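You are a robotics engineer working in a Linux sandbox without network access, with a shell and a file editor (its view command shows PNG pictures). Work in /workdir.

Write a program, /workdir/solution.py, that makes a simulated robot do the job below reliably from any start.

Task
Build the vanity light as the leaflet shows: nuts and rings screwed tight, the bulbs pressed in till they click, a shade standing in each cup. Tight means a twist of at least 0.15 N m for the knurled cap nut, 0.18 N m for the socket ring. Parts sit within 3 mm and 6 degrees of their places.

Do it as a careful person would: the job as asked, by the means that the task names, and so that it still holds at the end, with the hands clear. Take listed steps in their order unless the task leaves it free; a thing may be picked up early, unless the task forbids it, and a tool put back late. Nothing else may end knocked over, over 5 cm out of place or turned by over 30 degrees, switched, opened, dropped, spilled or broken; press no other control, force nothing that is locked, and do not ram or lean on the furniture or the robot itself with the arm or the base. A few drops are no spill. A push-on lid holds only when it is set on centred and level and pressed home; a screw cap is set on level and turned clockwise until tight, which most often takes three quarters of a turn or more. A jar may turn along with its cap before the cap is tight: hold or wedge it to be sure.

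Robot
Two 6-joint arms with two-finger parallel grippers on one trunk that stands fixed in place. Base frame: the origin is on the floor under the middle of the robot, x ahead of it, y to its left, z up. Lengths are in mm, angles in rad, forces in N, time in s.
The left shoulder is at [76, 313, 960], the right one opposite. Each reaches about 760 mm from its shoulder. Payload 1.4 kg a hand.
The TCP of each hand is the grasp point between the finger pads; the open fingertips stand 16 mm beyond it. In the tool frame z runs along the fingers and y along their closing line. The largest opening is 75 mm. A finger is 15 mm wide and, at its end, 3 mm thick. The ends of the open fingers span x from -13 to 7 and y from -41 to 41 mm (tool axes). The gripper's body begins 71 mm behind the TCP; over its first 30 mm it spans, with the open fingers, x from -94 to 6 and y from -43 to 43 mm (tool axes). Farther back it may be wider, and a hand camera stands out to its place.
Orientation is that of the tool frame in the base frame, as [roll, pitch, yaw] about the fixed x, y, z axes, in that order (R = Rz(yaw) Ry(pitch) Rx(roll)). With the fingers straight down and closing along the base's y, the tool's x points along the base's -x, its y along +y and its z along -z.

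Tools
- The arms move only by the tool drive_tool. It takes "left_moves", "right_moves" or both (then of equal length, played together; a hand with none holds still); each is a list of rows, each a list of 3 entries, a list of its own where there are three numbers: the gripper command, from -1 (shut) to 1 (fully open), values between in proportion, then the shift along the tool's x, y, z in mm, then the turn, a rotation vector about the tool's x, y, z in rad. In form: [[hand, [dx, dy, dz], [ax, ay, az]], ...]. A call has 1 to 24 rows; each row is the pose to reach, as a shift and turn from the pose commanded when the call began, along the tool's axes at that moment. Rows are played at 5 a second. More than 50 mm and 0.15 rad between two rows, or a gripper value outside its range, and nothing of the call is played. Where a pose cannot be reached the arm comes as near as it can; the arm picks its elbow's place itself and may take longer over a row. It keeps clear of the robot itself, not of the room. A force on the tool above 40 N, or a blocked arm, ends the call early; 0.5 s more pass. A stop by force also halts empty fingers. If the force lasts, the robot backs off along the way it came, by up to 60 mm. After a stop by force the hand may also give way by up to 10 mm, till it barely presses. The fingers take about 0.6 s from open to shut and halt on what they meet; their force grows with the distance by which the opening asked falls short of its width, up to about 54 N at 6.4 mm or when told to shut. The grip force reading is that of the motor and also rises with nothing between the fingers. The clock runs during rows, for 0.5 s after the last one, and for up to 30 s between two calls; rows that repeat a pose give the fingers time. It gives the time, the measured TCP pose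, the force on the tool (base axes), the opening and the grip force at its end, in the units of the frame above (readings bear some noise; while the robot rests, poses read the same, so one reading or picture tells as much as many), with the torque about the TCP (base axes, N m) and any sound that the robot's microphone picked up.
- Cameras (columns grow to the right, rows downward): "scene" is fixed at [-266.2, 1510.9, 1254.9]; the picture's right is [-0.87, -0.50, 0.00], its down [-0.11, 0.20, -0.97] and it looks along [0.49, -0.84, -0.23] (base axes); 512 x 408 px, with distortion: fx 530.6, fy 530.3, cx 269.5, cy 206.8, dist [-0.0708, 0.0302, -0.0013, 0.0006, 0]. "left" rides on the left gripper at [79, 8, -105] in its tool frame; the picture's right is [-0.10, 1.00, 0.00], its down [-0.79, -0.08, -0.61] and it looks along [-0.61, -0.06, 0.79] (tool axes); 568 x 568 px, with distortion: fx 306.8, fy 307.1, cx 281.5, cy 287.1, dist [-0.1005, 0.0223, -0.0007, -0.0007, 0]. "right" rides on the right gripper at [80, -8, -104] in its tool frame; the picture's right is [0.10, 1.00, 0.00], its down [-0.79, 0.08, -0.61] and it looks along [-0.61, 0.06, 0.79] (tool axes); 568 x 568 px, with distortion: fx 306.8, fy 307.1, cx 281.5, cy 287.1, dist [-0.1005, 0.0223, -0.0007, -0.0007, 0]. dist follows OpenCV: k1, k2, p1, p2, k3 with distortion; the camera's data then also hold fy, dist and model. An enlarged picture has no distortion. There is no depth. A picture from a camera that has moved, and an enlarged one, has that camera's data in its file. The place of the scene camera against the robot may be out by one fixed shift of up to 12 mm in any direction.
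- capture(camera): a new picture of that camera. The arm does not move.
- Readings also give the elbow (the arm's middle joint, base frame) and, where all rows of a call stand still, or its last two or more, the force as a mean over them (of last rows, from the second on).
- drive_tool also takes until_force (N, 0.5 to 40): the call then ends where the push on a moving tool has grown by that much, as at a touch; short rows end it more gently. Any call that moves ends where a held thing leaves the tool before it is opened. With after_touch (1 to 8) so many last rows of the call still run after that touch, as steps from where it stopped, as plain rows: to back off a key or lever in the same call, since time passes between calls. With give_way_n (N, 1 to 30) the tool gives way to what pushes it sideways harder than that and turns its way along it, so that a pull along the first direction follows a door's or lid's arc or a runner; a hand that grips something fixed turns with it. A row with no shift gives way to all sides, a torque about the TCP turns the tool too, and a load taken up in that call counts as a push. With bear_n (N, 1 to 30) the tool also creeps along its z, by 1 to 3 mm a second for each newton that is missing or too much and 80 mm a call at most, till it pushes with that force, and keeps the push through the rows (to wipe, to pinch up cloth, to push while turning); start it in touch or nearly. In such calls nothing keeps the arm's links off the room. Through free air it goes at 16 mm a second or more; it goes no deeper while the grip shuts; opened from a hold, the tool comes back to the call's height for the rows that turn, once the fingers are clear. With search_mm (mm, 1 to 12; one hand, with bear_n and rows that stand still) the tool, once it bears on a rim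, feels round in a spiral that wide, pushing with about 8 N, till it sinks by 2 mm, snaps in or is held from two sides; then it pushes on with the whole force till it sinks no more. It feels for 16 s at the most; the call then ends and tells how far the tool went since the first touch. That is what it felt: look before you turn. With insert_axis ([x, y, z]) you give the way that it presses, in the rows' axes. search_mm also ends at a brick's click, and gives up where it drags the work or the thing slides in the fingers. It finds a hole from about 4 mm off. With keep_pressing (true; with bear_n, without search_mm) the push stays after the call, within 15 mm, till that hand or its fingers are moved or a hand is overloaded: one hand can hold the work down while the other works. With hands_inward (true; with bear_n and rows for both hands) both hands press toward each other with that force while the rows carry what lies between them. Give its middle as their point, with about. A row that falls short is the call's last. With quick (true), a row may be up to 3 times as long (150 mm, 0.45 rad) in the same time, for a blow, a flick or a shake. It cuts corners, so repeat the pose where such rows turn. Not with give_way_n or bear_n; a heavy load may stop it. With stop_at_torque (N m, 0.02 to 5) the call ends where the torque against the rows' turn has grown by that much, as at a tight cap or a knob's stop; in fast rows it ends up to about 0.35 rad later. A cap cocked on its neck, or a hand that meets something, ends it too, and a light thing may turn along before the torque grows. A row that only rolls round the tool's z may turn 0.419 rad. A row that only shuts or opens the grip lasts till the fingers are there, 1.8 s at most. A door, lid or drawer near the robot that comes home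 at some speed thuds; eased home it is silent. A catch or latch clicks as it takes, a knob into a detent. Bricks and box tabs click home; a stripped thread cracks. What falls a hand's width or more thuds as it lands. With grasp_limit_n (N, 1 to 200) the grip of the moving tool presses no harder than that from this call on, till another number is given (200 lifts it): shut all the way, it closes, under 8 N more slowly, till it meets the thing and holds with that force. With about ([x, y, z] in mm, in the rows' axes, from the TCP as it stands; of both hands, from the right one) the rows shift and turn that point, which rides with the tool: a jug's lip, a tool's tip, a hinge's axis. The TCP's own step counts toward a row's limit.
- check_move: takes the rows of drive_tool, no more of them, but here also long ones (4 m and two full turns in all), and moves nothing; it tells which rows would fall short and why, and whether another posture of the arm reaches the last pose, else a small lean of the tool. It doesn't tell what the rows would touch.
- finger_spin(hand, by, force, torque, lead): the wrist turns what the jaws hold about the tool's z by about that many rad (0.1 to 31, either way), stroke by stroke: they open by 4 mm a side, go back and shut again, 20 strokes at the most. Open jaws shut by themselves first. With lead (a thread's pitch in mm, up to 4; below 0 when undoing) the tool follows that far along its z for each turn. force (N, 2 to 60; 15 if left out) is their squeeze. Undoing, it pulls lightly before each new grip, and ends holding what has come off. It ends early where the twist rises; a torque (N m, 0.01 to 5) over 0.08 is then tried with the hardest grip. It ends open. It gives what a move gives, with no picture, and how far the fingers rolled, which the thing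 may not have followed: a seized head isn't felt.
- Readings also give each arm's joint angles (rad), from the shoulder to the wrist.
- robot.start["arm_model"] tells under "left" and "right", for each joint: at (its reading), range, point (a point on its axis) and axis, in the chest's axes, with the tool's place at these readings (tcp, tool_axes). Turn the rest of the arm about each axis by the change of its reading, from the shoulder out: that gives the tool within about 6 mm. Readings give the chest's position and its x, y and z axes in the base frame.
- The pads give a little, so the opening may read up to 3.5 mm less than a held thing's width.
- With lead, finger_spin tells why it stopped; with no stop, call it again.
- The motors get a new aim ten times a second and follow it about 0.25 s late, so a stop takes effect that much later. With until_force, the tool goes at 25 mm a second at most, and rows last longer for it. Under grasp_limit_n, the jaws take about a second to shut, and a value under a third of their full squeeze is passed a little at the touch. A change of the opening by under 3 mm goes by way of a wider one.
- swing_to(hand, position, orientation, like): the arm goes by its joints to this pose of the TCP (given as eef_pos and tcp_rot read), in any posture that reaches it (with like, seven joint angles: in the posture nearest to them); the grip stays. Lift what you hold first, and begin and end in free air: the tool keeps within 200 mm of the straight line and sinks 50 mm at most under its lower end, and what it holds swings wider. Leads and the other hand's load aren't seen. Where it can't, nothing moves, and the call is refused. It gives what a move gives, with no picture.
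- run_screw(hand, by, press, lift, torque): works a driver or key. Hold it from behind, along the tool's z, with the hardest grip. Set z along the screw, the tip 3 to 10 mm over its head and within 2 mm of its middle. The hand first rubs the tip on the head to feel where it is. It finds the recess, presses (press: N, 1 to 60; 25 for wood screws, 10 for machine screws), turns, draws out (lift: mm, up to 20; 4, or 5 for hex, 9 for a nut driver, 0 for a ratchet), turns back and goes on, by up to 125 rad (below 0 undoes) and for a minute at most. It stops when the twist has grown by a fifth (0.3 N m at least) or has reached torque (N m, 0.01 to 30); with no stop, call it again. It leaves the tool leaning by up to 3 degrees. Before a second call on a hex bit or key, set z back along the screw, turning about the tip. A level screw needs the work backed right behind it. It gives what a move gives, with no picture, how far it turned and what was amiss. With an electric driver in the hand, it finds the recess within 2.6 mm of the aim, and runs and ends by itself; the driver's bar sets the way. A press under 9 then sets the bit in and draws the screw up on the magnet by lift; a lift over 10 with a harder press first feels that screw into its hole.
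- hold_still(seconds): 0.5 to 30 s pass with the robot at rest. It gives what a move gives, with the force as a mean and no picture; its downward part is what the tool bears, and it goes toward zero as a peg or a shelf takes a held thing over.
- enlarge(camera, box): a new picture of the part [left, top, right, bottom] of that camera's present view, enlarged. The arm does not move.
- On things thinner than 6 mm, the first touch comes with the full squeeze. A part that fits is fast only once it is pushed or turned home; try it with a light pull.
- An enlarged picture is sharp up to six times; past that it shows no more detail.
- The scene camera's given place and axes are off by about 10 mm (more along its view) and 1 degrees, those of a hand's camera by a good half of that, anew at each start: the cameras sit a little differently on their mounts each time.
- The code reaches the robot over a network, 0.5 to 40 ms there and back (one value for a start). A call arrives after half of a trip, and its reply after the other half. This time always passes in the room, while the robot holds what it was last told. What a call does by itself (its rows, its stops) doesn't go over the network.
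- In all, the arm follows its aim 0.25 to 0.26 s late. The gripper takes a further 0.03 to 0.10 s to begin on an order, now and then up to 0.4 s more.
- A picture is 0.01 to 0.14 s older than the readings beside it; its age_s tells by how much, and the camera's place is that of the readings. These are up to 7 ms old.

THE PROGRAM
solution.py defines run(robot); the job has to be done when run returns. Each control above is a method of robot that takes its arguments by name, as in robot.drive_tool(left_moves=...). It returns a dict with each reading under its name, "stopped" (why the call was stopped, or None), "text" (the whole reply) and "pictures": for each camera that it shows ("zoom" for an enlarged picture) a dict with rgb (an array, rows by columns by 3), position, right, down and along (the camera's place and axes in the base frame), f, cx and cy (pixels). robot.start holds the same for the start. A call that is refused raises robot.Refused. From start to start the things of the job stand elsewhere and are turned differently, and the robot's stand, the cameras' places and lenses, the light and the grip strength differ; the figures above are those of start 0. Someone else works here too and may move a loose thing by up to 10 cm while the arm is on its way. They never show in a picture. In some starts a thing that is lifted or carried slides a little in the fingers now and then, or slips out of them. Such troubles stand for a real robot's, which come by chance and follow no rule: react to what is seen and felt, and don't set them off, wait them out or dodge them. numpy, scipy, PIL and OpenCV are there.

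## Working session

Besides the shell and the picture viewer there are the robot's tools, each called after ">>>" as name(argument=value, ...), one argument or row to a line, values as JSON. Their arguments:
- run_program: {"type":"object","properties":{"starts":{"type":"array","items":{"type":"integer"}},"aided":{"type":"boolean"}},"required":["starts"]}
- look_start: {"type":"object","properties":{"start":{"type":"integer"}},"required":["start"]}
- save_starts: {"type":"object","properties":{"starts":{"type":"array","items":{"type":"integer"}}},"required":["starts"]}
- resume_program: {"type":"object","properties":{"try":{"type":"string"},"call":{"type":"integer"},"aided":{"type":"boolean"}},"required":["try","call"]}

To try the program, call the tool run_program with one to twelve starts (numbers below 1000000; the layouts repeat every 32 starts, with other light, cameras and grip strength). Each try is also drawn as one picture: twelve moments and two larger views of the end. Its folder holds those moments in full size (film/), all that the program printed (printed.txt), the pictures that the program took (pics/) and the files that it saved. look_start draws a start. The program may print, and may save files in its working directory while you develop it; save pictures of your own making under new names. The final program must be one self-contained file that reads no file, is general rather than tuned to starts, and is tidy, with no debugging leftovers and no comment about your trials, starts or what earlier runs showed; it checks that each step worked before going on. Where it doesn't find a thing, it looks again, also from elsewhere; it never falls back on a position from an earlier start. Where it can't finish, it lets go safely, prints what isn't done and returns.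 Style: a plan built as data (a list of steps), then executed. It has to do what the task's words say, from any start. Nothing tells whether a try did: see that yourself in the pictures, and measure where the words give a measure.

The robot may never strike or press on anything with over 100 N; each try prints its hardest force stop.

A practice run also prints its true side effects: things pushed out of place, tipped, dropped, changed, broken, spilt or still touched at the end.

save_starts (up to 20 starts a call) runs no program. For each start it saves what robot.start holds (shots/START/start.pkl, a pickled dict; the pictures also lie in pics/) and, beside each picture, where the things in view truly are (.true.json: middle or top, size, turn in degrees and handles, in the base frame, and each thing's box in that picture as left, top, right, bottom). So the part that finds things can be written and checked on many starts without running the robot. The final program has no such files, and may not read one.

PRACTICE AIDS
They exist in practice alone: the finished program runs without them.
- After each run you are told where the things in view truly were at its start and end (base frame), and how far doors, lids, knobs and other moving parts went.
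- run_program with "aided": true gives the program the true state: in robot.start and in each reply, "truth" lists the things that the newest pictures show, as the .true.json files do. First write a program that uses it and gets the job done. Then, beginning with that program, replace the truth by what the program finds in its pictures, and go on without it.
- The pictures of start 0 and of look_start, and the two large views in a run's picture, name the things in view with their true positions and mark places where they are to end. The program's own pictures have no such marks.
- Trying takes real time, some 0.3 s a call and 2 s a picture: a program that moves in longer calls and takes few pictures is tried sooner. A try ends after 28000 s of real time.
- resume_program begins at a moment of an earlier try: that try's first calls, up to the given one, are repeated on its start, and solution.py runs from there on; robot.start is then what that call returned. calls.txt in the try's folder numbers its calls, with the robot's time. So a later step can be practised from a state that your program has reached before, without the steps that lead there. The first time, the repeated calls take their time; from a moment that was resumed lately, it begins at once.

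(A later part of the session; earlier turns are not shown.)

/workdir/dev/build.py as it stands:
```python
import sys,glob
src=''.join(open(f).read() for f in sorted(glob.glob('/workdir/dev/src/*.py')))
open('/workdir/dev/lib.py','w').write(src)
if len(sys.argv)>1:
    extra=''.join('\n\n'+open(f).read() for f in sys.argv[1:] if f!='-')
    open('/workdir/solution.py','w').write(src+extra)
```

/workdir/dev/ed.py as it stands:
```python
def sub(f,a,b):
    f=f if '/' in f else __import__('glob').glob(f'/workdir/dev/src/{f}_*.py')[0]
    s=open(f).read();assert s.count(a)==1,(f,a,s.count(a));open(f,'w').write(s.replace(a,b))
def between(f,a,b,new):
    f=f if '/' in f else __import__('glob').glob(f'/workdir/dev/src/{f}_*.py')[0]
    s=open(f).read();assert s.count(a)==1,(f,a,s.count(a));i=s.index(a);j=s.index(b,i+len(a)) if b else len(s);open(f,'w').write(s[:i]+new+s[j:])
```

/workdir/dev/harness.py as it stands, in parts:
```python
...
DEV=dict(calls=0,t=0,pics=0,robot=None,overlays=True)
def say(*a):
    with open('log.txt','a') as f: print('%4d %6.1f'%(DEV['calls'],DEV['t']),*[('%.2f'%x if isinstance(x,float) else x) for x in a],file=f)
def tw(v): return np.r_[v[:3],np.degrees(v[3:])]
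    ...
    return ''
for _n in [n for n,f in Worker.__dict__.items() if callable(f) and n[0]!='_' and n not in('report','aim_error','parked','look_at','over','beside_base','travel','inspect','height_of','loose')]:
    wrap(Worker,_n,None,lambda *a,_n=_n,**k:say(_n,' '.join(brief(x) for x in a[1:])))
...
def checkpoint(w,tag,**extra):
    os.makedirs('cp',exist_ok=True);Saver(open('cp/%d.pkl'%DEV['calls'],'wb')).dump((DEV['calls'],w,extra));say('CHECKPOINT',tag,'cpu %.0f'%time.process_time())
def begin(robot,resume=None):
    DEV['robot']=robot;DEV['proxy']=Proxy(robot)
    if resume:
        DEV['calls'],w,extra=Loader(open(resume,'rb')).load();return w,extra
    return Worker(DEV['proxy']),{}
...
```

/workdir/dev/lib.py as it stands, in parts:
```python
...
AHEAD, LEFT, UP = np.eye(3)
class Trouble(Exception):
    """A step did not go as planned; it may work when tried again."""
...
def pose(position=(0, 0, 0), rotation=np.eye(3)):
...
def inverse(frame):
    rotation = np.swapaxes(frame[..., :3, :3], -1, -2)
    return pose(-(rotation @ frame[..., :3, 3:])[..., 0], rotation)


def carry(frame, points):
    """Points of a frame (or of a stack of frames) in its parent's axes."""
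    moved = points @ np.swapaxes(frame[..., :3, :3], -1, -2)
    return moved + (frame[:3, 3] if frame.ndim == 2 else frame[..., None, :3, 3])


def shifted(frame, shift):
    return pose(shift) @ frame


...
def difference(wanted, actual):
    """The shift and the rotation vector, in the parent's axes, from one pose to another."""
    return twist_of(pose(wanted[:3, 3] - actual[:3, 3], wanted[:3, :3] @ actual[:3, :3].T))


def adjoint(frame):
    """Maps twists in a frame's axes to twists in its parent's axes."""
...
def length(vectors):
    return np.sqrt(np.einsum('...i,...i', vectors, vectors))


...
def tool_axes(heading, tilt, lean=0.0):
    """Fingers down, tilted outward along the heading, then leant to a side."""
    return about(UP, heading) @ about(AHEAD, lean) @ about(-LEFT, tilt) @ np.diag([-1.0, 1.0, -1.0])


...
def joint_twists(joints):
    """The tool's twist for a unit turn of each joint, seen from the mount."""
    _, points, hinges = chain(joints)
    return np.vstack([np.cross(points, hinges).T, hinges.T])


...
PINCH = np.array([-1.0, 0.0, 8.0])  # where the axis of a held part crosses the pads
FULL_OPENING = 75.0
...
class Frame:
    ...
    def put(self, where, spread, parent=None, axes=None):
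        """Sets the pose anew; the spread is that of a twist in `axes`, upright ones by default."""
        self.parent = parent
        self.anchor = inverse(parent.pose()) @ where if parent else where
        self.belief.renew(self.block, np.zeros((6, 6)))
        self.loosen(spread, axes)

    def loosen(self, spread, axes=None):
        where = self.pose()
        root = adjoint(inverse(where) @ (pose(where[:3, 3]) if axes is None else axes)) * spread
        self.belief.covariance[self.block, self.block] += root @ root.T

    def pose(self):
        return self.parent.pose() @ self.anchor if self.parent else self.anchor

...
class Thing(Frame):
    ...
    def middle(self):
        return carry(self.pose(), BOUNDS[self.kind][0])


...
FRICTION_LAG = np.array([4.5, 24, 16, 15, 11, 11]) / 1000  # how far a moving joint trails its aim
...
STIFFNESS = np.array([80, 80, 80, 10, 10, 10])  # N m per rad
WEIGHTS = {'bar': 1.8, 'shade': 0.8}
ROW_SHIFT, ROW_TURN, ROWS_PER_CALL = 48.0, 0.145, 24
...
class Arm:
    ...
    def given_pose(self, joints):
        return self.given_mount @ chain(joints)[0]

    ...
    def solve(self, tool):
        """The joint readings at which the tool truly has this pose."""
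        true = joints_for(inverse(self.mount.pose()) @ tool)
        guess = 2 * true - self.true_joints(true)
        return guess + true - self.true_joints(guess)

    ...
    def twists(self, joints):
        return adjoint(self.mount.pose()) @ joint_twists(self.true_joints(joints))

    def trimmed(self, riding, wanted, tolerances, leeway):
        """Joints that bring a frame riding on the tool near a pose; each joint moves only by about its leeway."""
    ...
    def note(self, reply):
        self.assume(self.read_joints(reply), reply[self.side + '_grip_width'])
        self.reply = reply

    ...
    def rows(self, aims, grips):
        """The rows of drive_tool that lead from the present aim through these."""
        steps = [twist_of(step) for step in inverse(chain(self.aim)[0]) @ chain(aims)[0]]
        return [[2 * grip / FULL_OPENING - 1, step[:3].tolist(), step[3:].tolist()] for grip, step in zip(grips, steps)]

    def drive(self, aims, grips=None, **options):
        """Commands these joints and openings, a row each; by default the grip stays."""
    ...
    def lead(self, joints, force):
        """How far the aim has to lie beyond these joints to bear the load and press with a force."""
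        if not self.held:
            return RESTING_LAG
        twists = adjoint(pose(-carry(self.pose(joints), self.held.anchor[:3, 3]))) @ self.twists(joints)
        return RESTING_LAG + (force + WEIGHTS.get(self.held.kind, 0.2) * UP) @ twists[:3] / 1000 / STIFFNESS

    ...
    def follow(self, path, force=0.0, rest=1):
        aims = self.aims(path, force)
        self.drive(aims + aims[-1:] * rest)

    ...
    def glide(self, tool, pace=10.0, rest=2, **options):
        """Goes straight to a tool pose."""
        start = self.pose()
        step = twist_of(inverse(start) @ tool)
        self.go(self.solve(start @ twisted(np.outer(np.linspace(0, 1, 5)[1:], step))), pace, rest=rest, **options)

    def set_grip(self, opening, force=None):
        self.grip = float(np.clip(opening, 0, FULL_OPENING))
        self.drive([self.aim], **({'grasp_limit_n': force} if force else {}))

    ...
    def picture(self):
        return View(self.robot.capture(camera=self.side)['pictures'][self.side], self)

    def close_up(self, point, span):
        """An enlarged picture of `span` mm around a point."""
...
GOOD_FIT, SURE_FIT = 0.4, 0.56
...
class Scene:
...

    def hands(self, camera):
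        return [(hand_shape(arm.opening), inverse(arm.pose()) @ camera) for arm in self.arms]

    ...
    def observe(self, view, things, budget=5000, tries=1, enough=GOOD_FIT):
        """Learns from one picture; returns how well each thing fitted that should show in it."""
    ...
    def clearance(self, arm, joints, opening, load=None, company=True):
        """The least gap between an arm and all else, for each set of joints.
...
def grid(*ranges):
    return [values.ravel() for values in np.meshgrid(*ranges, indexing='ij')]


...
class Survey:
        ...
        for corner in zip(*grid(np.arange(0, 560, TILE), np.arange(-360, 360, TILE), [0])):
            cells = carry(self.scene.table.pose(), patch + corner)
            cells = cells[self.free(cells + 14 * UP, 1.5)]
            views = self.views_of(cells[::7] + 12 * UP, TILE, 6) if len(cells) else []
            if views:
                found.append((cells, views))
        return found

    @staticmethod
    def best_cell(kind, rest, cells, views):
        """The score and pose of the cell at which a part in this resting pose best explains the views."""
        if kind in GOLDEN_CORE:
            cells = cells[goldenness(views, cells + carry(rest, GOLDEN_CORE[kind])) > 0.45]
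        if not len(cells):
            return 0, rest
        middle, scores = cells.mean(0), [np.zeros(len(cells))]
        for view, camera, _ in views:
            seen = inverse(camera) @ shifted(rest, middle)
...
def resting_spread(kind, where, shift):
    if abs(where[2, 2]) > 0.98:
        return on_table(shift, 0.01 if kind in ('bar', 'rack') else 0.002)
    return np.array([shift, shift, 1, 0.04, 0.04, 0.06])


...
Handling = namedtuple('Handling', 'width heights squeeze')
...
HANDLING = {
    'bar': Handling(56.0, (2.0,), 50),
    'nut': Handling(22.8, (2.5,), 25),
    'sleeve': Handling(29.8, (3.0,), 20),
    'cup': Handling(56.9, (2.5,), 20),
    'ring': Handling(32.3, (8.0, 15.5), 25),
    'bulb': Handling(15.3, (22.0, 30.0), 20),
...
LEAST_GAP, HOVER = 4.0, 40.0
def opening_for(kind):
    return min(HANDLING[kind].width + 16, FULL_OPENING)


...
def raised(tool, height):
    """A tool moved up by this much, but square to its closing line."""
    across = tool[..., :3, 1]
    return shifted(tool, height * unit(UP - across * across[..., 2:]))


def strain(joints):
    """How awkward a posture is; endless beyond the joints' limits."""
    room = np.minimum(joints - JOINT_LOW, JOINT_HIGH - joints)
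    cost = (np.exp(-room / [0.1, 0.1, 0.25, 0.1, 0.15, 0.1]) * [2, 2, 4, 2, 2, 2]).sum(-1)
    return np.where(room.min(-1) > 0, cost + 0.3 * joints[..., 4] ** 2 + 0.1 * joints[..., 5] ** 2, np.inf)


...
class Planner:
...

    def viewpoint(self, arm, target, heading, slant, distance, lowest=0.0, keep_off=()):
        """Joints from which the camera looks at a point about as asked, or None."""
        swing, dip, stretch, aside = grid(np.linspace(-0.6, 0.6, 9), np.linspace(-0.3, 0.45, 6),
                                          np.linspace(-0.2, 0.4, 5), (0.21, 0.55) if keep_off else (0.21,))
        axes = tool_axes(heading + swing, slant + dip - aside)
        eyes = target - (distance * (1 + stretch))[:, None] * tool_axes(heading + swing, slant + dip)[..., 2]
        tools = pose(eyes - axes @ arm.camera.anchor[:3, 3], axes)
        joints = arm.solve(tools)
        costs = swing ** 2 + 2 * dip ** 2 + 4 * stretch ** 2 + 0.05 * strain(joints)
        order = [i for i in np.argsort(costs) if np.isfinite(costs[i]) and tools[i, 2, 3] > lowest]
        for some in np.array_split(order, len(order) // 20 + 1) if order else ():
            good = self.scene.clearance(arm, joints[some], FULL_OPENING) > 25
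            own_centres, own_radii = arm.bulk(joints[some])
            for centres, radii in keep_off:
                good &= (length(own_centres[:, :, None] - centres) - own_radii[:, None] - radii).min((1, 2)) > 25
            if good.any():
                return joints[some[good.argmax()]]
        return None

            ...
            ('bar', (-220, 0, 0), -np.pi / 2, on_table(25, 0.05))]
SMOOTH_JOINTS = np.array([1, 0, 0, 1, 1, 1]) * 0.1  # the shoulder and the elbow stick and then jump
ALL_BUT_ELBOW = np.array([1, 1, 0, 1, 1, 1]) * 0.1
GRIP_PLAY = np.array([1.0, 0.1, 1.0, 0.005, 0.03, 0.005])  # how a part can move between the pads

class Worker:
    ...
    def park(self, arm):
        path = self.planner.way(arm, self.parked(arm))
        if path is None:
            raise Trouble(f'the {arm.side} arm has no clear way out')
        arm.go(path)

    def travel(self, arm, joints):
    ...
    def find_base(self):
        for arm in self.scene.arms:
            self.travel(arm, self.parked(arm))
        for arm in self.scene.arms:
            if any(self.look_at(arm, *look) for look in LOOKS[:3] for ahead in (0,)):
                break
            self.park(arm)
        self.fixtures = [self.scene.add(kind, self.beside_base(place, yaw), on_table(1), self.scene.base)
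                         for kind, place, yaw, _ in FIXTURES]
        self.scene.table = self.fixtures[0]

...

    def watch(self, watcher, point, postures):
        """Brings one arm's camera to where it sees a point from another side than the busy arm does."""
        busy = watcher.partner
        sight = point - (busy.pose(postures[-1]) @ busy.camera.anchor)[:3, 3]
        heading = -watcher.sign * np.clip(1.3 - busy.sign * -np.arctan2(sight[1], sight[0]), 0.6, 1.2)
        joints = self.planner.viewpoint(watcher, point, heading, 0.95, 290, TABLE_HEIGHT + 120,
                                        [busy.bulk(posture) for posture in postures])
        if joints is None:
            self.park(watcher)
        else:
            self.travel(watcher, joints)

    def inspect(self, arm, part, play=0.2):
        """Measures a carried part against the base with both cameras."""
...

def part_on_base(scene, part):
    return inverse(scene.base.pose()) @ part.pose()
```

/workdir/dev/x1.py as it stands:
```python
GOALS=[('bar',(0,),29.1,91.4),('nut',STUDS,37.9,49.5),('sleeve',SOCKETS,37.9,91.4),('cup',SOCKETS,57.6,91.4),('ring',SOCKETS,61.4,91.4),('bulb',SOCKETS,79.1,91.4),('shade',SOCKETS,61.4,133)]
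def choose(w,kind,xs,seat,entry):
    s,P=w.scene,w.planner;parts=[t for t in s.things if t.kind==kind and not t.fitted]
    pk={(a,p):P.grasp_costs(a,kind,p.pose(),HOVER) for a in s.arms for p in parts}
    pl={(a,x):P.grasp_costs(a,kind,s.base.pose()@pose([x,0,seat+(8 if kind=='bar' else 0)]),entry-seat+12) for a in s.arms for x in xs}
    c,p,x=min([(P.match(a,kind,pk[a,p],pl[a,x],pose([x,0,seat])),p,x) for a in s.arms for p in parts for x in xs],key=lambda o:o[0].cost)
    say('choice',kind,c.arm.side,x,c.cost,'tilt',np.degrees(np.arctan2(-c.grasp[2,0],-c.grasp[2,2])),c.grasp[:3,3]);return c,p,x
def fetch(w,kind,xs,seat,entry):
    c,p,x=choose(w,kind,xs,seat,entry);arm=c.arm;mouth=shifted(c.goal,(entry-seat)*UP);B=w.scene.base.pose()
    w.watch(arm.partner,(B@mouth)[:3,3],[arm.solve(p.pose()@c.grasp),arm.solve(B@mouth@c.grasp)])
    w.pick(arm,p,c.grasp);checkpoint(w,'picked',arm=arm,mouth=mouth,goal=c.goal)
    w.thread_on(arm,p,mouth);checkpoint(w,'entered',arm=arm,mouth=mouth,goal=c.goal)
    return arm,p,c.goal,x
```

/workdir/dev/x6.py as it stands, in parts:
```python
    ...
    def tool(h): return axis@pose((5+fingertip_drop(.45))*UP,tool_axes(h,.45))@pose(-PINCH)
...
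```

>>> resume_program(
  try="015_start2",
  call=162,
  aided=true,
)

```text
start 2: the program ran to its end; ended at 445 s after 42 calls; force stops 0; side effects: none; picture: runs/016_start2/film.png
truly, at the start (base frame, mm): cover bar middle [311.0, -72.0, 744.0], turned -90.0 degrees; stem sleeve middle [464.0, 122.0, 750.0], turned -61.0 degrees; shade cup middle [336.0, 181.0, 748.0], turned -73.0 degrees; opal shade middle [354.0, -361.0, 782.0], turned 110.0 degrees; stem sleeve middle [423.0, 180.0, 750.0], turned 51.0 degrees; shade cup middle [490.0, 229.0, 748.0], turned 176.0 degrees; opal shade middle [405.0, -282.0, 782.0], turned 171.0 degrees; stem sleeve middle [397.0, -34.0, 750.0], turned -32.0 degrees; shade cup middle [557.0, 145.0, 748.0], turned -96.0 degrees; opal shade middle [692.0, -353.0, 782.0], turned 151.0 degrees; knurled cap nut middle [379.0, 59.0, 749.0], turned 126.0 degrees; knurled cap nut middle [510.0, -293.0, 749.0], turned 124.0 degrees; socket ring middle [455.0, -187.0, 753.0], turned 102.0 degrees; capsule bulb middle [344.0, -298.0, 766.0], turned -115.0 degrees; socket ring middle [390.0, -199.0, 753.0], turned -172.0 degrees; capsule bulb middle [297.0, -300.0, 766.0], turned -137.0 degrees
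truly, at the end (base frame, mm): cover bar middle [539.0, -79.0, 774.0], turned -90.0 degrees; stem sleeve middle [464.0, 122.0, 750.0], turned -61.0 degrees; shade cup middle [336.0, 181.0, 748.0], turned -73.0 degrees; opal shade middle [354.0, -361.0, 782.0], turned 110.0 degrees; stem sleeve middle [423.0, 180.0, 750.0], turned 51.0 degrees; shade cup middle [490.0, 229.0, 748.0], turned 176.0 degrees; opal shade middle [405.0, -282.0, 782.0], turned 171.0 degrees; stem sleeve middle [397.0, -34.0, 750.0], turned -32.0 degrees; shade cup middle [557.0, 145.0, 748.0], turned -96.0 degrees; opal shade middle [692.0, -353.0, 782.0], turned 151.0 degrees; knurled cap nut middle [379.0, 59.0, 749.0], turned 126.0 degrees; knurled cap nut middle [540.0, -135.0, 788.0], turned 147.0 degrees; socket ring middle [455.0, -187.0, 753.0], turned 102.0 degrees; capsule bulb middle [344.0, -298.0, 766.0], turned -115.0 degrees; socket ring middle [390.0, -199.0, 753.0], turned -172.0 degrees; capsule bulb middle [297.0, -300.0, 766.0], turned -137.0 degrees
```

```bash
cd /workdir; dev/lg 16 2 0 999 "CHECKP| mv | grip "
```

```text
 165 406.9 shut [0.2 -1.5 13.7] head 17.3 lag [-2 -28 7 -6 10 6] F [2.9 2.1 -0.9] Tz -0.04 w 21.80 16.60
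 166 407.9 want 14.3 [-0.7 0.5 13.9] head 15.8 lag [6 -27 -27 25 -24 -35] F [-2.0 -0.7 -4.4] Tz 0.31 w 22.00 16.60
 167 408.9 want 11.5 [-0.7 0.3 12.7] head 12.9 lag [4 18 -28 28 -19 -35] F [-5.9 -2.9 0.9] Tz 0.26 w 22.20 17.70
 168 409.9 want 8.6 [0.1 0.6 14.2] head 9.9 lag [6 -27 -26 27 -23 -33] F [-1.6 -2.0 -5.0] Tz 0.30 w 22.30 18.20
 169 410.8 want 5.7 [-0.3 0.7 13.1] head 6.9 lag [3 20 -29 32 -16 -30] F [-5.4 -2.6 -0.8] Tz 0.27 w 22.30 17.90
 170 411.7 want 2.9 [0.6 0.4 12.9] head 4.1 lag [7 12 -14 18 -23 -32] F [-5.4 -2.8 -0.8] Tz 0.26 w 22.20 18.20
 171 412.7 want 0.0 [1 0.4 14.6] head 0.9 lag [5 -29 -21 25 -18 -27] F [-3.6 -0.8 -5.9] Tz 0.28 w 22.20 18.60
 172 413.6 want -2.9 [0.1 0.3 13.1] head -1.9 lag [5 20 -31 34 -17 -27] F [-4.8 -2.1 -0.6] Tz 0.21 w 22.20 17.90
 173 413.6 [[540.0 -135.0 788.0] 163.0 0 [779.0 798.0]]
 179 421.1 shut [-0.5 -1.4 13.7] head 17.3 lag [-3 -30 12 -15 13 7] F [6.8 2.2 -0.3] Tz -0.06 w 21.90 32.50
 180 422.1 want 14.3 [-1.2 0.3 13.8] head 16.2 lag [3 -30 -21 15 -19 -42] F [0.6 -1.0 -3.6] Tz 0.40 w 21.90 33.00
 181 423.0 want 11.5 [-1.1 0.4 13.9] head 13.7 lag [4 -29 -23 19 -23 -49] F [-0.6 -1.0 -5.1] Tz 0.45 w 21.90 32.70
 182 424.0 want 8.6 [-1.1 0.4 13.4] head 10.9 lag [5 -4 -26 24 -25 -49] F [-4.1 -2.9 -1.1] Tz 0.45 w 21.80 33.20
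 183 424.9 want 5.7 [-1 0.6 12.9] head 7.9 lag [5 14 -17 15 -25 -47] F [-6.7 -3.2 0.0] Tz 0.47 w 21.80 32.90
 184 425.8 want 2.9 [-0.2 0.5 14.1] head 5.1 lag [6 -29 -23 23 -29 -48] F [-1.4 -1.0 -5.7] Tz 0.41 w 21.90 33.90
 185 426.8 want 0.0 [-0.1 0.4 12.8] head 2.3 lag [6 18 -27 31 -26 -49] F [-5.4 -2.7 1.1] Tz 0.40 w 21.90 34.10
 186 427.7 want -2.9 [0.7 0.3 13 ] head -1.1 lag [6 16 -22 28 -24 -42] F [-6.1 -4.0 0.2] Tz 0.38 w 22.20 34.10
 187 427.7 [[540.0 -135.0 788.0] 157.0 0 [779.0 798.0]]
 193 434.8 shut [0.2 -1.6 13.7] head 17.3 lag [-3 -30 10 -10 14 6] F [3.4 2.1 0.5] Tz -0.11 w 21.30 57.40
 194 435.8 want 14.3 [-0.4 0.5 13.8] head 15.8 lag [3 -30 -21 20 -15 -36] F [-2.6 -1.3 -2.7] Tz 0.30 w 21.30 58.00
 195 436.7 want 11.5 [-0.3 0.5 13.9] head 13.3 lag [3 -29 -24 23 -17 -42] F [-2.0 -2.1 -4.2] Tz 0.29 w 21.30 57.60
 196 437.6 want 8.6 [-0.4 0.5 13.4] head 10.3 lag [3 -4 -28 28 -18 -40] F [-4.3 -2.0 0.0] Tz 0.34 w 21.30 58.10
 197 438.6 want 5.7 [-1 0.4 12.6] head 7.8 lag [4 14 -19 17 -21 -45] F [-5.8 -3.3 0.7] Tz 0.47 w 21.30 58.40
 198 439.5 want 2.9 [-0.9 0.7 13.8] head 6.0 lag [4 -28 -24 24 -27 -63] F [-0.4 -1.0 -4.0] Tz 0.59 w 21.30 57.80
 199 440.5 want 0.0 [-1.2 0.4 12.7] head 3.3 lag [4 12 -13 12 -26 -67] F [-6.4 -4.0 -0.1] Tz 0.67 w 21.30 57.50
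 200 441.4 want -2.9 [-0.8 0.5 13.9] head 1.0 lag [4 -29 -22 22 -30 -77] F [-0.1 -2.3 -5.9] Tz 0.77 w 21.30 58.20
 201 441.4 [[540.0 -135.0 788.0] 147.0 0 [779.0 798.0]]
```

```bash
cd /workdir/dev; cp -r src src_v1; python3 - <<'E'
from ed import *
between('i',"    def watch(self","def part_on_base",'''    def inspect(self, arm, part, play):
        """Measures a carried part against the base."""
        part.loosen(play * GRIP_PLAY, arm.pose() @ pose(PINCH))
        things = [self.scene.base, part]
        view = arm.picture() if part.kind == 'bar' else arm.close_up(part.pose()[:3, 3], max(100, 2.6 * part.radius))
        return self.scene.observe(view, things).get(part, 0)

    # Handling

    def settle(self, arm, tool):
        """Takes the pinch the last few millimetres down, without touching what is below."""
        wanted = tool @ pose(PINCH)
        for _ in range(4):
            lowered = arm.trimmed(pose(PINCH), wanted, [9, 9, 0.1, 9, 9, 9], SHOULDER)
            miss = difference(wanted, arm.pose(lowered) @ pose(PINCH))
            self.report('settle', miss)
            if abs(miss[:3] @ tool[:3, 1]) < 2 and abs(miss[:3] @ np.cross(tool[:3, 1], UP)) < 1.5:
                break
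            arm.nudge(arm.trimmed(pose(PINCH), wanted, [0.3, 0.3, 0.1, 0.01, 0.01, 0.02], SHOULDER + SMOOTH_JOINTS))
        arm.sink((arm.pose() @ pose(PINCH) - wanted)[2, 3])

    def pick(self, arm, part, grasp):
        handling = HANDLING[part.kind]
        arm.grip = opening_for(part.kind)
        self.travel(arm, arm.solve(raised(part.pose() @ grasp, HOVER)))
        self.scene.observe(arm.picture(), [self.scene.base] + self.scene.loose())
        for height in (HOVER, 0):
            part.loosen(resting_spread(part.kind, part.pose(), 1))
            view = arm.close_up(part.middle(), max(70, 2.6 * part.radius))
            if self.scene.observe(view, [part]).get(part, 0) < GOOD_FIT:
                raise Trouble(f'the {part.kind} is not where it was')
            if height:
                arm.glide(arm.before_sinking(part.pose() @ grasp, 6))
        self.settle(arm, part.pose() @ grasp)
        self.report('grasp', difference(part.pose() @ grasp @ pose(PINCH), arm.pose() @ pose(PINCH)))
        arm.set_grip(0, handling.squeeze)
        if abs(arm.opening - handling.width + 1) > 4:
            raise Trouble(f'the fingers missed the {part.kind}')
        self.take_over(arm, part)
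        arm.glide(raised(arm.pose(), HOVER), 14)

    @staticmethod
    def take_over(arm, part):
        """Notes that a part now rides on the hand, centred between the pads."""
        pinch = arm.pose() @ pose(PINCH)
        gripped = carry(inverse(part.pose()), pinch[:3, 3]) * ([1, 0, 1] if part.kind == 'bar' else UP)
        off_centre = carry(inverse(pinch) @ part.pose(), gripped)[1]
        part.put(shifted(part.pose(), -off_centre * pinch[:3, 1]), [1, 0.3, 1, 0.02, 0.04, 0.03], arm, pinch)
        arm.held = part

    def let_go(self, arm, rise):
        part, arm.held = arm.held, None
        part.put(part.pose(), [1, 1, 1, 0.02, 0.02, 0.02], self.scene.base)
        arm.set_grip(opening_for(part.kind))
        arm.glide(raised(arm.pose(), rise), 14)

    def aim_error(self, arm, mouth):
        """By how much the carried part would miss the mouth if the shoulder alone lowered it."""
        wanted = self.scene.base.pose() @ mouth
        lowered = arm.trimmed(arm.held.anchor, wanted, [9, 9, 0.1, 9, 9, 9], SHOULDER)
        miss = difference(wanted, arm.pose(lowered) @ arm.held.anchor)
        self.report('aim', miss, arm.held.pose()[2, 3] - wanted[2, 3])
        return length(miss[:2]) + {'bar': 110, 'bulb': 6}.get(arm.held.kind, 0) * abs(miss[5])

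    def aimed(self, arm, place):
        """Joints near the present ones that put the carried part at a pose on the base."""
        turns = {'bar': [0.004, 0.02, 0.001], 'bulb': [0.02, 0.02, 0.01]}.get(arm.held.kind, [0.02, 0.02, 0.05])
        return arm.trimmed(arm.held.anchor, self.scene.base.pose() @ place, [0.1] * 3 + turns, SHOULDER + SMOOTH_JOINTS)

    def line_up(self, arm, part, mouth):
        """Aims a carried part at the mouth, a pose on the base."""
        self.inspect(arm, part, 0.2)
        for tolerance in (0.4, 0.4, 0.5, 0.6, 0.8):
            if self.aim_error(arm, mouth) < tolerance:
                return
            arm.nudge(self.aimed(arm, mouth))

    def report(self, *what):
        pass

    def over(self, arm, place, height):
        """The tool pose that holds the carried part this high over a pose on the base."""
        return shifted(self.scene.base.pose() @ place, height * UP) @ inverse(arm.held.anchor)

    def height_over(self, part, place):
        return (inverse(self.scene.base.pose() @ place) @ part.pose())[2, 3]

    def rub(self, arm, mouth, size):
        """Circles the carried part round the mouth, ever wider, under a light push."""
        phase, growth = np.arange(20) * 2 * np.pi / 6, np.linspace(0.45, 1, 20)
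        swirl = np.c_[np.zeros((20, 3)), np.cos(phase), 0.8 * np.sin(phase), 0.5 * np.cos(0.6 * phase)]
        centre = self.aimed(arm, mouth)
        centre += arm.shoulder_turn(5) + FRICTION_LAG * (SHOULDER > 0) + arm.lead(centre, 0)
        arm.drive(np.vstack([centre + swirl * growth[:, None] * size, centre, centre]))


''')
between('i',"def part_on_base","","")
between('i',"SMOOTH_JOINTS =","GRIP_PLAY","")
sub('e',"WEIGHTS = {","""SHOULDER = np.array([0, 1, 0, 0, 0, 0]) * 0.1
SMOOTH_JOINTS = np.array([1, 0, 0, 1, 1, 1]) * 0.1  # the shoulder and the elbow stick and then jump
WEIGHTS = {""")
sub('e',"    def set_grip(",'''    def nudge(self, joints):
        """A small correction by the smooth joints; one that stays stuck is urged on."""
        step = (joints - self.joints) * (SMOOTH_JOINTS > 0)
        step *= np.abs(step) > [0.0005, 0, 0, 0.001, 0.001, 0.002]
        start = self.joints
        for urge in (0, 0.25, 0.5):
            stuck = (self.joints - start) * step < 0.4 * step ** 2
            if stuck.any():
                self.follow([np.where(stuck, start + step + urge * FRICTION_LAG * np.sign(step), self.joints)], rest=2)

    def shoulder_turn(self, depth, joints=None):
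        """The change of the joints by which the shoulder alone lowers the tool."""
        joints = self.joints if joints is None else joints
        slope = (adjoint(pose(-self.pose(joints)[:3, 3])) @ self.twists(joints))[2, 1]
        return -depth / slope * (SHOULDER > 0)

    def before_sinking(self, tool, depth):
        joints = self.solve(tool)
        return self.pose(joints - self.shoulder_turn(depth, joints))

    def sink(self, depth):
        self.follow(self.joints + np.outer(np.linspace(0, 1, 4)[1:], self.shoulder_turn(depth)))

    def set_grip(''')
sub('f',"    def hands(self","""    def loose(self):
        return [thing for thing in self.things if thing.kind in HANDLING and not thing.fitted]

    def hands(self""")
sub('i'," for ahead in (0,)","")
sub('h',"'nut': Handling(22.8, (2.5,), 25)","'nut': Handling(22.8, (3.0,), 35)")
sub('h',"(3.0,), 20)","(3.5,), 35)")
sub('h',"(2.5,), 20)","(3.0,), 35)")
sub('h',"(8.0, 15.5), 25)","(8.0, 15.5), 35)")
between('h',"    def viewpoint(","    @staticmethod\n    def drawn_back",'''    def viewpoint(self, arm, target, heading, slant, distance, lowest):
        """Joints from which the camera looks at a point about as asked, or None."""
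        swing, dip, stretch = grid(np.linspace(-0.6, 0.6, 9), np.linspace(-0.3, 0.45, 6), np.linspace(-0.2, 0.4, 5))
        axes = tool_axes(heading + swing, slant + dip - 0.21)
        eyes = target - (distance * (1 + stretch))[:, None] * tool_axes(heading + swing, slant + dip)[..., 2]
        tools = pose(eyes - axes @ arm.camera.anchor[:3, 3], axes)
        joints = arm.solve(tools)
        costs = swing ** 2 + 2 * dip ** 2 + 4 * stretch ** 2 + 0.05 * strain(joints)
        order = [i for i in np.argsort(costs) if np.isfinite(costs[i]) and tools[i, 2, 3] > lowest]
        for some in np.array_split(order, len(order) // 20 + 1) if order else ():
            good = self.scene.clearance(arm, joints[some], FULL_OPENING) > 25
            if good.any():
                return joints[some[good.argmax()]]
        return None

''')
between('./x1.py',"def fetch(","",'''def fetch(w,kind,xs,seat,entry):
    c,p,x=choose(w,kind,xs,seat,entry);arm=c.arm;mouth=shifted(c.goal,(entry-seat)*UP)
    w.pick(arm,p,c.grasp)
    w.travel(arm,arm.solve(w.over(arm,mouth,18)));w.scene.observe(arm.picture(),[w.scene.base]);w.inspect(arm,p,3)
    checkpoint(w,'over',arm=arm,mouth=mouth,goal=c.goal)
    return arm,p,c.goal,mouth
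def off(w,p,mouth): return tw(difference(p.pose(),w.scene.base.pose()@mouth)).round(1)
''')
sub('./harness.py',"'height_of'","'height_over','aimed'")
E
cat > x7.py <<'E'
@guarded
def run(robot):
    w,e=begin(robot,'/workdir/runs/011_start2/cp/92.pkl');s=w.scene
    s.arms[1].partner,s.arms[0].partner=s.arms
    w.park(s.arms[1])
    arm,p,goal,mouth=fetch(w,*GOALS[2])
    for k,d in enumerate([(0,0),(2,0),(0,2),(-2,0),(0,-2),(3,3)]):
        m=mouth@pose([*d,0]);arm.glide(arm.before_sinking(w.over(arm,m,0),6),5);w.line_up(arm,p,m)
        arm.sink(w.height_over(p,m)+5);say('SUNK',d,off(w,p,mouth))
        for size in (.035,.05,.065):
            if w.height_over(p,m)<-2.5: break
            w.rub(arm,m,size);say('RUBBED',size,off(w,p,mouth))
        w.inspect(arm,p,.5);say('SEEN',off(w,p,mouth))
        arm.glide(raised(arm.pose(),15),6)
    m=mouth@pose([2.5,1,0]);arm.glide(arm.before_sinking(w.over(arm,m,0),6),5);w.line_up(arm,p,m);arm.sink(w.height_over(p,m)+2);say('SUNK',off(w,p,mouth))
    r=arm.robot.drive_tool(**{arm.side+'_moves':arm.rows([arm.aim]*2,[0,0])},bear_n=3,search_mm=4,insert_axis=(-arm.pose()[2,:3]).tolist());arm.note(r);say('SEARCHED',off(w,p,mouth))
    w.inspect(arm,p,.5);say('SEEN',off(w,p,mouth))
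E
python3 build.py harness.py x1.py x7.py
```

```text
(no output)
```

>>> resume_program(
  try="011_start2",
  call=92,
)

```text
start 2: the program ran to its end; ended at 325 s after 99 calls; force stops 0; side effects: light stem is still touched; picture: runs/017_start2/film.png
truly, at the start (base frame, mm): cover bar middle [311.0, -72.0, 744.0], turned -90.0 degrees; stem sleeve middle [464.0, 122.0, 750.0], turned -61.0 degrees; shade cup middle [336.0, 181.0, 748.0], turned -73.0 degrees; opal shade middle [354.0, -361.0, 782.0], turned 110.0 degrees; stem sleeve middle [423.0, 180.0, 750.0], turned 51.0 degrees; shade cup middle [490.0, 229.0, 748.0], turned 176.0 degrees; opal shade middle [405.0, -282.0, 782.0], turned 171.0 degrees; stem sleeve middle [397.0, -34.0, 750.0], turned -32.0 degrees; shade cup middle [557.0, 145.0, 748.0], turned -96.0 degrees; opal shade middle [692.0, -353.0, 782.0], turned 151.0 degrees; knurled cap nut middle [379.0, 59.0, 749.0], turned 126.0 degrees; knurled cap nut middle [510.0, -293.0, 749.0], turned 124.0 degrees; socket ring middle [455.0, -187.0, 753.0], turned 102.0 degrees; capsule bulb middle [344.0, -298.0, 766.0], turned -115.0 degrees; socket ring middle [390.0, -199.0, 753.0], turned -172.0 degrees; capsule bulb middle [297.0, -300.0, 766.0], turned -137.0 degrees
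truly, at the end (base frame, mm): cover bar middle [540.0, -80.0, 774.0], turned -90.0 degrees; stem sleeve middle [464.0, 122.0, 750.0], turned -61.0 degrees; shade cup middle [336.0, 181.0, 748.0], turned -73.0 degrees; opal shade middle [354.0, -361.0, 782.0], turned 110.0 degrees; stem sleeve middle [423.0, 180.0, 750.0], turned 51.0 degrees; shade cup middle [490.0, 229.0, 748.0], turned 176.0 degrees; opal shade middle [405.0, -282.0, 782.0], turned 171.0 degrees; stem sleeve middle [541.0, -190.0, 789.0], turned -53.0 degrees; shade cup middle [557.0, 145.0, 748.0], turned -96.0 degrees; opal shade middle [692.0, -353.0, 782.0], turned 151.0 degrees; knurled cap nut middle [379.0, 59.0, 749.0], turned 126.0 degrees; knurled cap nut middle [510.0, -293.0, 749.0], turned 124.0 degrees; socket ring middle [455.0, -187.0, 753.0], turned 102.0 degrees; capsule bulb middle [344.0, -298.0, 766.0], turned -115.0 degrees; socket ring middle [390.0, -199.0, 753.0], turned -172.0 degrees; capsule bulb middle [297.0, -300.0, 766.0], turned -137.0 degrees
```

```bash
cd /workdir; W=420 dev/lg 17 2 0 999 " mv |line_up|rub "
```

```text
 92 0.0 park right
 93 155.1 choice sleeve right 110.00 0.20 tilt 25.78 [-3.79 -2.19 20.95]
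 93 155.1 pick right sleeve(399,-37,740) 
 95 160.0 see r wide bas0.60 cup0.69 cup0.58 cup0.59 sle0.85 rin0.64 sle0.70 nut0.74 bul0.46
 96 160.0 see r zoom sle0.81
 98 162.4 see r zoom sle0.68
 98 162.4 settle right 
 98 162.4 >> settle [1.48 -1.15 -0 -0.05 -0.16 -0.02]
 99 163.8 >> grasp [1.85 -1.1 0.41 0.09 -0.14 -0.11]
 100 165.2 grip r (0 35) 29.10 32.60
 100 165.2 take_over sleeve(399,-39,740)
 103 169.6 see r wide bas0.68
 104 169.6 see r zoom bas0.34 sle0.61
 104 169.6 CHECKPOINT over cpu 2
 106 171.7 see r zoom bas0.63 sle0.66
 106 171.7 >> aim [0.57 1.18 -0 -0.31 -0.23 0.14] 2.82
 107 173.0 >> aim [-0.45 -0.07 0 -0.12 0.06 -0.03] 2.47
 109 175.3 >> aim [0.76 1.07 -0 0.27 -0.14 0.05] 1.91
 111 177.6 >> aim [-2.02 0.86 0 -0.02 0.38 0.11] 2.97
 112 178.7 >> aim [-0.9 0.08 0 0.02 0.18 -0.01] 2.87
 114 181.2 SUNK (0 0) [-0.6 -1.2 -0.4 -0.1 0.2 -0.1]
 115 186.2 RUBBED 0.04 [0.5 -0.3 -5.8 0 0.4 -0 ]
 116 186.2 see r zoom bas0.67 sle0.67
 116 186.2 SEEN [1.2 0.2 -5 0.2 0.3 0 ]
 119 189.6 see r zoom bas0.62 sle0.66
 119 189.6 >> aim [1.55 -0.25 -0 -0.18 -0.25 -0.07] 2.53
 120 190.9 >> aim [0.02 -0.17 -0 -0.01 0.08 0.02] 2.42
 121 192.2 SUNK (2 0) [1.6 -0.2 -0.3 0 -0 0 ]
 122 197.2 RUBBED 0.04 [2.9 -0.1 -0.3 0.1 -0.2 0 ]
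 123 202.3 RUBBED 0.05 [3.6 -0.7 -0.3 -0 -0.3 -0 ]
 124 207.3 RUBBED 0.07 [6.5 0.4 -0.1 0.1 -0.8 0.3]
 125 207.3 see r zoom bas0.59 sle0.67
 125 207.3 SEEN [7.1 0.2 0.6 0.2 -0.9 0.3]
 128 210.7 see r zoom bas0.54 sle0.69
 128 210.7 >> aim [0.31 2.73 -0 0.11 -0.12 0.39] 3.05
 131 214.3 >> aim [-2.32 0.72 0 -0.2 0.4 0.1 ] 3.88
 132 215.5 >> aim [0.74 0.92 -0 0.06 -0.19 0.09] 3.14
 135 218.9 >> aim [-2.36 -0.66 0 -0.18 0.45 -0 ] 4.37
 136 220.0 >> aim [1.5 1.13 -0 0.08 -0.35 0.11] 3.04
 139 223.7 SUNK (0 2) [1.8 2 -0.8 0.1 -0.1 -0 ]
 140 228.6 RUBBED 0.04 [2.1 1.7 -0.7 0.1 -0.1 -0.1]
 141 233.6 RUBBED 0.05 [2 1.9 -0.5 0 -0.1 -0.1]
 142 238.5 RUBBED 0.07 [0.3 0.1 -4.8 -0.3 0.6 0.1]
 143 238.5 see r zoom bas0.67 sle0.65
 143 238.5 SEEN [1.1 0.7 -4 -0.2 0.5 0.2]
 146 241.9 see r zoom bas0.53 sle0.68
 146 241.9 >> aim [0.38 -0.23 -0 -0.32 -0.27 0.13] 3.41
 147 243.2 >> aim [-0.3 -0.74 0 0.13 -0.01 0.01] 2.98
 148 244.3 >> aim [1.38 1.39 -0 0.07 -0.46 0.22] 2.21
 150 246.6 >> aim [-1.07 -0.47 0 0 0.12 0.07] 3.05
 151 247.8 >> aim [0.27 1.81 -0 0.14 -0.24 0.29] 2.55
 155 252.6 SUNK (-2 0) [0.7 1.1 -3.7 -0 -0.2 -0.1]
 156 252.6 see r zoom bas0.59 sle0.70
 156 252.6 SEEN [1.3 1.1 -3 0 -0.3 -0.1]
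 159 256.0 see r zoom bas0.59 sle0.68
 159 256.0 >> aim [1.52 -1.55 -0 -0.09 -0.39 -0.01] 3.71
 160 257.2 >> aim [0.13 -0.15 -0 0.06 -0.02 -0.08] 2.85
 161 258.6 SUNK (0 -2) [-1.1 -0.8 -0.5 -0.1 0.1 0.1]
 162 263.5 RUBBED 0.04 [0.9 -0.4 -4.7 0.2 0 0 ]
 163 263.5 see r zoom bas0.65 sle0.68
 163 263.5 SEEN [1.6 0.3 -3.9 0.3 -0.1 0.1]
 166 266.9 see r zoom bas0.60 sle0.70
 166 266.9 >> aim [1.02 1.31 -0 0.14 -0.16 0.03] 3.99
 169 270.4 >> aim [-1.88 -1.18 0 -0.14 0.48 -0.19] 5.81
 170 271.6 >> aim [1.54 2.03 -0 0.11 -0.31 0.07] 4.35
 172 273.9 >> aim [-0.98 -0.93 0 -0.07 0.32 -0.18] 5.33
 173 275.0 >> aim [0.13 1.28 -0 -0.04 -0.01 0.04] 4.79
 175 277.5 SUNK (3 3) [3.7 1.2 -0.3 0 0 0 ]
 176 282.5 RUBBED 0.04 [5.4 2.5 -0.1 0.2 -0.3 -0.1]
 177 287.4 RUBBED 0.05 [6.7 2.6 -0.1 0.3 -0.5 0.1]
 178 292.4 RUBBED 0.07 [8.9 2.3 0 0 -0.9 0.1]
 179 292.4 see r zoom bas0.65 sle0.69
 179 292.4 SEEN [9.4 2.3 0.6 0.1 -1 0.1]
 182 295.8 see r zoom bas0.56 sle0.67
 182 295.8 >> aim [0.77 -0.48 -0 -0.1 -0.12 -0 ] 3.47
 184 298.2 >> aim [-0.12 0.53 -0 0.03 0.05 0.12] 2.59
 185 299.3 >> aim [0.41 -1.92 -0 -0.1 0.03 -0.2 ] 2.61
 186 300.5 >> aim [-0.35 0.76 -0 0.07 0.1 0.15] 2.75
 187 301.6 >> aim [0.27 -1.86 -0 -0.07 0.06 -0.18] 2.61
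 189 304.1 SUNK [2.5 0.5 -0.7 -0.1 0 0 ]
 190 324.9 TEXT drive_tool None the right tool went since the first touch: [-0.2 -0.1 -0.1]
 190 324.9 SEARCHED [2.5 1.6 -53.1 0.2 -0.2 -0.3]
 191 324.9 see r zoom bas0.51 sle0.39
 191 324.9 SEEN [2.3 0.4 -53.3 0.1 -0.1 -0.5]
```

```bash
cd /workdir/dev; cat > x8.py <<'E'
def lag_est(arm):
    r=arm.reply;tw_=adjoint(pose(-arm.given_pose(arm.joints)[:3,3]))@adjoint(arm.given_mount)@joint_twists(arm.joints)
    return (-(np.array(r[arm.side+'_contact_force'])/1000@tw_[:3]+np.array(r[arm.side+'_wrist_torque'])@tw_[3:])/STIFFNESS*1e3).round(0)
def resync(arm):
    r=arm.robot.drive_tool(**{arm.side+'_moves':[[2*arm.grip/75-1,(arm.pose()[2,:3]*k).tolist(),[0,0,0]] for k in (5,10,15)]},until_force=.5);arm.note(r);arm.aim=arm.joints
@guarded
def run(robot):
    w,e=begin(robot,'/workdir/runs/017_start2/cp/104.pkl');s=w.scene;arm=e['arm'];mouth=e['mouth'];p=arm.held
    say('lag',((arm.aim-arm.joints)*1e3).round(0),lag_est(arm))
    for k,d in enumerate([(3,0),(0,4),(-3,0),(0,-2),(2,3)]):
        m=mouth@pose([*d,0]);arm.glide(arm.before_sinking(w.over(arm,m,0),6),10);say('lag',((arm.aim-arm.joints)*1e3).round(0),lag_est(arm))
        arm.sink(w.height_over(p,m)+2);say('SUNK',d,off(w,p,mouth))
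        r=arm.robot.drive_tool(**{arm.side+'_moves':arm.rows([arm.aim]*2,[0,0])},bear_n=4,search_mm=5,insert_axis=(-arm.pose()[2,:3]).tolist());arm.note(r);say('SEARCHED',off(w,p,mouth),'lag',lag_est(arm),r[arm.side+'_contact_force'])
        resync(arm);say('SYNC',off(w,p,mouth),lag_est(arm))
        w.inspect(arm,p,1);say('SEEN',off(w,p,mouth))
        arm.glide(w.over(arm,mouth,15),10)
E
python3 build.py harness.py x1.py x8.py
```

```text
(no output)
```

>>> resume_program(
  try="017_start2",
  call=104,
)

```text
start 2: the program ran to its end; ended at 289 s after 30 calls; force stops 0; side effects: light stem is still touched; picture: runs/018_start2/film.png
truly, at the start (base frame, mm): cover bar middle [311.0, -72.0, 744.0], turned -90.0 degrees; stem sleeve middle [464.0, 122.0, 750.0], turned -61.0 degrees; shade cup middle [336.0, 181.0, 748.0], turned -73.0 degrees; opal shade middle [354.0, -361.0, 782.0], turned 110.0 degrees; stem sleeve middle [423.0, 180.0, 750.0], turned 51.0 degrees; shade cup middle [490.0, 229.0, 748.0], turned 176.0 degrees; opal shade middle [405.0, -282.0, 782.0], turned 171.0 degrees; stem sleeve middle [397.0, -34.0, 750.0], turned -32.0 degrees; shade cup middle [557.0, 145.0, 748.0], turned -96.0 degrees; opal shade middle [692.0, -353.0, 782.0], turned 151.0 degrees; knurled cap nut middle [379.0, 59.0, 749.0], turned 126.0 degrees; knurled cap nut middle [510.0, -293.0, 749.0], turned 124.0 degrees; socket ring middle [455.0, -187.0, 753.0], turned 102.0 degrees; capsule bulb middle [344.0, -298.0, 766.0], turned -115.0 degrees; socket ring middle [390.0, -199.0, 753.0], turned -172.0 degrees; capsule bulb middle [297.0, -300.0, 766.0], turned -137.0 degrees
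truly, at the end (base frame, mm): cover bar middle [540.0, -80.0, 774.0], turned -90.0 degrees; stem sleeve middle [464.0, 122.0, 750.0], turned -61.0 degrees; shade cup middle [336.0, 181.0, 748.0], turned -73.0 degrees; opal shade middle [354.0, -361.0, 782.0], turned 110.0 degrees; stem sleeve middle [423.0, 180.0, 750.0], turned 51.0 degrees; shade cup middle [490.0, 229.0, 748.0], turned 176.0 degrees; opal shade middle [405.0, -282.0, 782.0], turned 171.0 degrees; stem sleeve middle [535.0, -188.0, 853.0], turned -52.0 degrees; shade cup middle [557.0, 145.0, 748.0], turned -96.0 degrees; opal shade middle [692.0, -353.0, 782.0], turned 151.0 degrees; knurled cap nut middle [379.0, 59.0, 749.0], turned 126.0 degrees; knurled cap nut middle [510.0, -293.0, 749.0], turned 124.0 degrees; socket ring middle [455.0, -187.0, 753.0], turned 102.0 degrees; capsule bulb middle [344.0, -298.0, 766.0], turned -115.0 degrees; socket ring middle [390.0, -199.0, 753.0], turned -172.0 degrees; capsule bulb middle [297.0, -300.0, 766.0], turned -137.0 degrees
```

```bash
cd /workdir; W=300 dev/lg 18 2 0 999 " mv |line_up|rub |see"
```

```text
 104 0.0 lag [-2 20 -21 14 10 4] [-4 -15 -34 -194 -7 6]
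 105 171.3 lag [3 -5 15 -25 -15 8] [5 7 14 71 7 0]
 106 172.7 SUNK (3 0) [0.9 -0.1 -0.1 0.2 0.5 0.3]
 107 188.3 TEXT drive_tool stopped in row 2 (right hand): it sank and bears again or is held from two sides; the commanded pose is now the measured one the right tool went since the first touch: [-1.1 1.5 -53.1] | stopped in row 2 (right hand): it sank and bears again or is held from two sides; the 
 107 188.3 SEARCHED [1.4 1.1 -52 0.3 -2.2 0.3] lag [3 2 -1 -15 15 -7] [-0.7 -0.7 0.7]
 108 189.3 TEXT drive_tool stopped in row 2 (right hand): the force on the tool changed by as much as was asked; the commanded pose now lies on the row's line as far along as the tool got stopped in row 2 (right hand): the force on the tool changed by as much as was asked; the commanded pose now lie
 108 189.3 SYNC [1.5 0.7 -51.9 0.3 -2.2 0.2] [0 -6 -10 -43 1 -3]
 109 189.3 SEEN [1 0.2 -53.1 0.4 -3.1 0.2]
 111 193.6 lag [2 15 16 -25 -5 -7] [5 11 9 21 7 -7]
 112 194.9 SUNK (0 4) [0.1 3.9 -0.5 -0.2 0.4 -0.2]
 113 212.5 TEXT drive_tool None the right tool went since the first touch: [-2.1 0.3 -0.1]
 113 212.5 SEARCHED [-0.6 4.6 -0.6 0.4 -3.2 0.2] lag [2 25 7 -29 5 -7] [-2.7 -1.0 4.9]
 114 213.6 TEXT drive_tool stopped in row 3 (right hand): the force on the tool changed by as much as was asked; the commanded pose now lies on the row's line as far along as the tool got stopped in row 3 (right hand): the force on the tool changed by as much as was asked; the commanded pose now lie
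 114 213.6 SYNC [-0.6 4 0.4 0.5 -3.1 0.3] [1 2 2 2 4 2]
 115 213.6 SEEN [0.1 3.7 1 0.4 -2.2 0.2]
 117 216.7 lag [-4 -31 15 -21 1 -8] [-5 3 22 142 -11 -2]
 118 218.1 SUNK (-3 0) [-3.6 2.1 -0.2 -0.1 0 -0 ]
 119 235.6 TEXT drive_tool None the right tool went since the first touch: [-1.6 0.2 -0.2]
 119 235.6 SEARCHED [-3 4.5 -1.3 0.5 -2.4 0.3] lag [0 32 -2 -112 6 -7] [-7.2 -1.8 7.1]
 120 236.7 TEXT drive_tool stopped in row 3 (right hand): the force on the tool changed by as much as was asked; the commanded pose now lies on the row's line as far along as the tool got stopped in row 3 (right hand): the force on the tool changed by as much as was asked; the commanded pose now lie
 120 236.7 SYNC [-2.5 3.8 0.4 0.4 -2.3 0.2] [-0 5 9 44 3 -2]
 121 236.7 SEEN [-2.1 3.6 0.8 0.5 -2.2 0.2]
 123 239.8 lag [-6 16 5 -11 8 10] [1 11 3 -21 5 3]
 124 241.1 SUNK (0 -2) [-1.8 0.5 -0.2 0.1 -0.1 0.3]
 125 262.6 TEXT drive_tool None the right tool went since the first touch: [0.6 0.2 0.1]
 125 262.6 SEARCHED [2.1 2.7 -53.7 -0.8 -1.6 -0.4] lag [11 20 -14 -149 28 -12] [-7.7 -3.7 6.4]
 126 263.7 TEXT drive_tool stopped in row 3 (right hand): the force on the tool changed by as much as was asked; the commanded pose now lies on the row's line as far along as the tool got stopped in row 3 (right hand): the force on the tool changed by as much as was asked; the commanded pose now lie
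 126 263.7 SYNC [2.5 1.3 -52.3 -0.9 -1.7 -0.4] [4 3 -0 -7 12 -0]
 127 263.7 SEEN [2.1 0.4 -53.5 -1 -2.4 -0.5]
 129 267.8 lag [-5 8 15 -23 -12 -6] [-4 9 5 -3 -16 -2]
 130 269.1 SUNK (2 3) [1.4 3.4 -0.8 0.2 0.4 -0.1]
 131 286.6 TEXT drive_tool None the right tool went since the first touch: [-1.9 0.3 0.1]
 131 286.6 SEARCHED [2.2 6.7 -1.1 1.1 -2.8 0.3] lag [5 23 -2 -87 12 -9] [-5.2 -2.2 5.1]
 132 287.7 TEXT drive_tool stopped in row 3 (right hand): the force on the tool changed by as much as was asked; the commanded pose now lies on the row's line as far along as the tool got stopped in row 3 (right hand): the force on the tool changed by as much as was asked; the commanded pose now lie
 132 287.7 SYNC [2.8 6.4 0.1 1.1 -3 0.3] [-0 -1 1 8 2 -0]
 133 287.7 SEEN [3.1 5.9 0.3 0.9 -1.9 0.2]
```

```bash
cd /workdir/dev; cat > x9.py <<'E'
@guarded
def run(robot):
    w,e=begin(robot,'/workdir/runs/017_start2/cp/104.pkl');s=w.scene;arm=e['arm'];mouth=e['mouth'];p=arm.held
    rng=np.random.default_rng(1);q0=arm.joints.copy()
    for name,sc,end,n,hold,mask in [('a',1.6,.6,12,1,[1,0,0,1,1,1]),('b',2.4,.8,12,1,[1,0,0,1,1,1]),('c',3.2,1,12,1,[1,0,0,1,1,1]),('d',1.8,.6,14,2,[1,0,0,1,1,1]),('e',1.6,.6,12,1,[1,1,-1,1,1,1]),('f',2.2,.8,12,1,[1,1,-1,1,1,1])]:
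        E=[];mask=np.array(mask)
        for k in range(6):
            q=np.where(mask,q0+rng.normal(0,1,6)*[.002,.003,.003,.007,.008,.008],arm.joints)
            amp=np.linspace(sc,end,n)*(-1)**(np.arange(n)//hold)
            c=q+arm.lead(q,0);t=DEV['t']
            aims=np.vstack([c+np.outer(amp,FRICTION_LAG*mask),c])
            r=arm.robot.drive_tool(**{arm.side+'_moves':arm.rows(aims,[0]*len(aims))},quick=True);arm.note(r);arm.aim=c
            E.append(np.r_[(arm.joints-q)*1e3,(arm.pose()-arm.pose(q))[:3,3]])
        E=np.array(E);say(name,'dt %.1f'%(DEV['t']-t),'mean',E.mean(0).round(1),'sd',E.std(0).round(1))
E
python3 build.py harness.py x1.py x9.py
```

```text
(no output)
```

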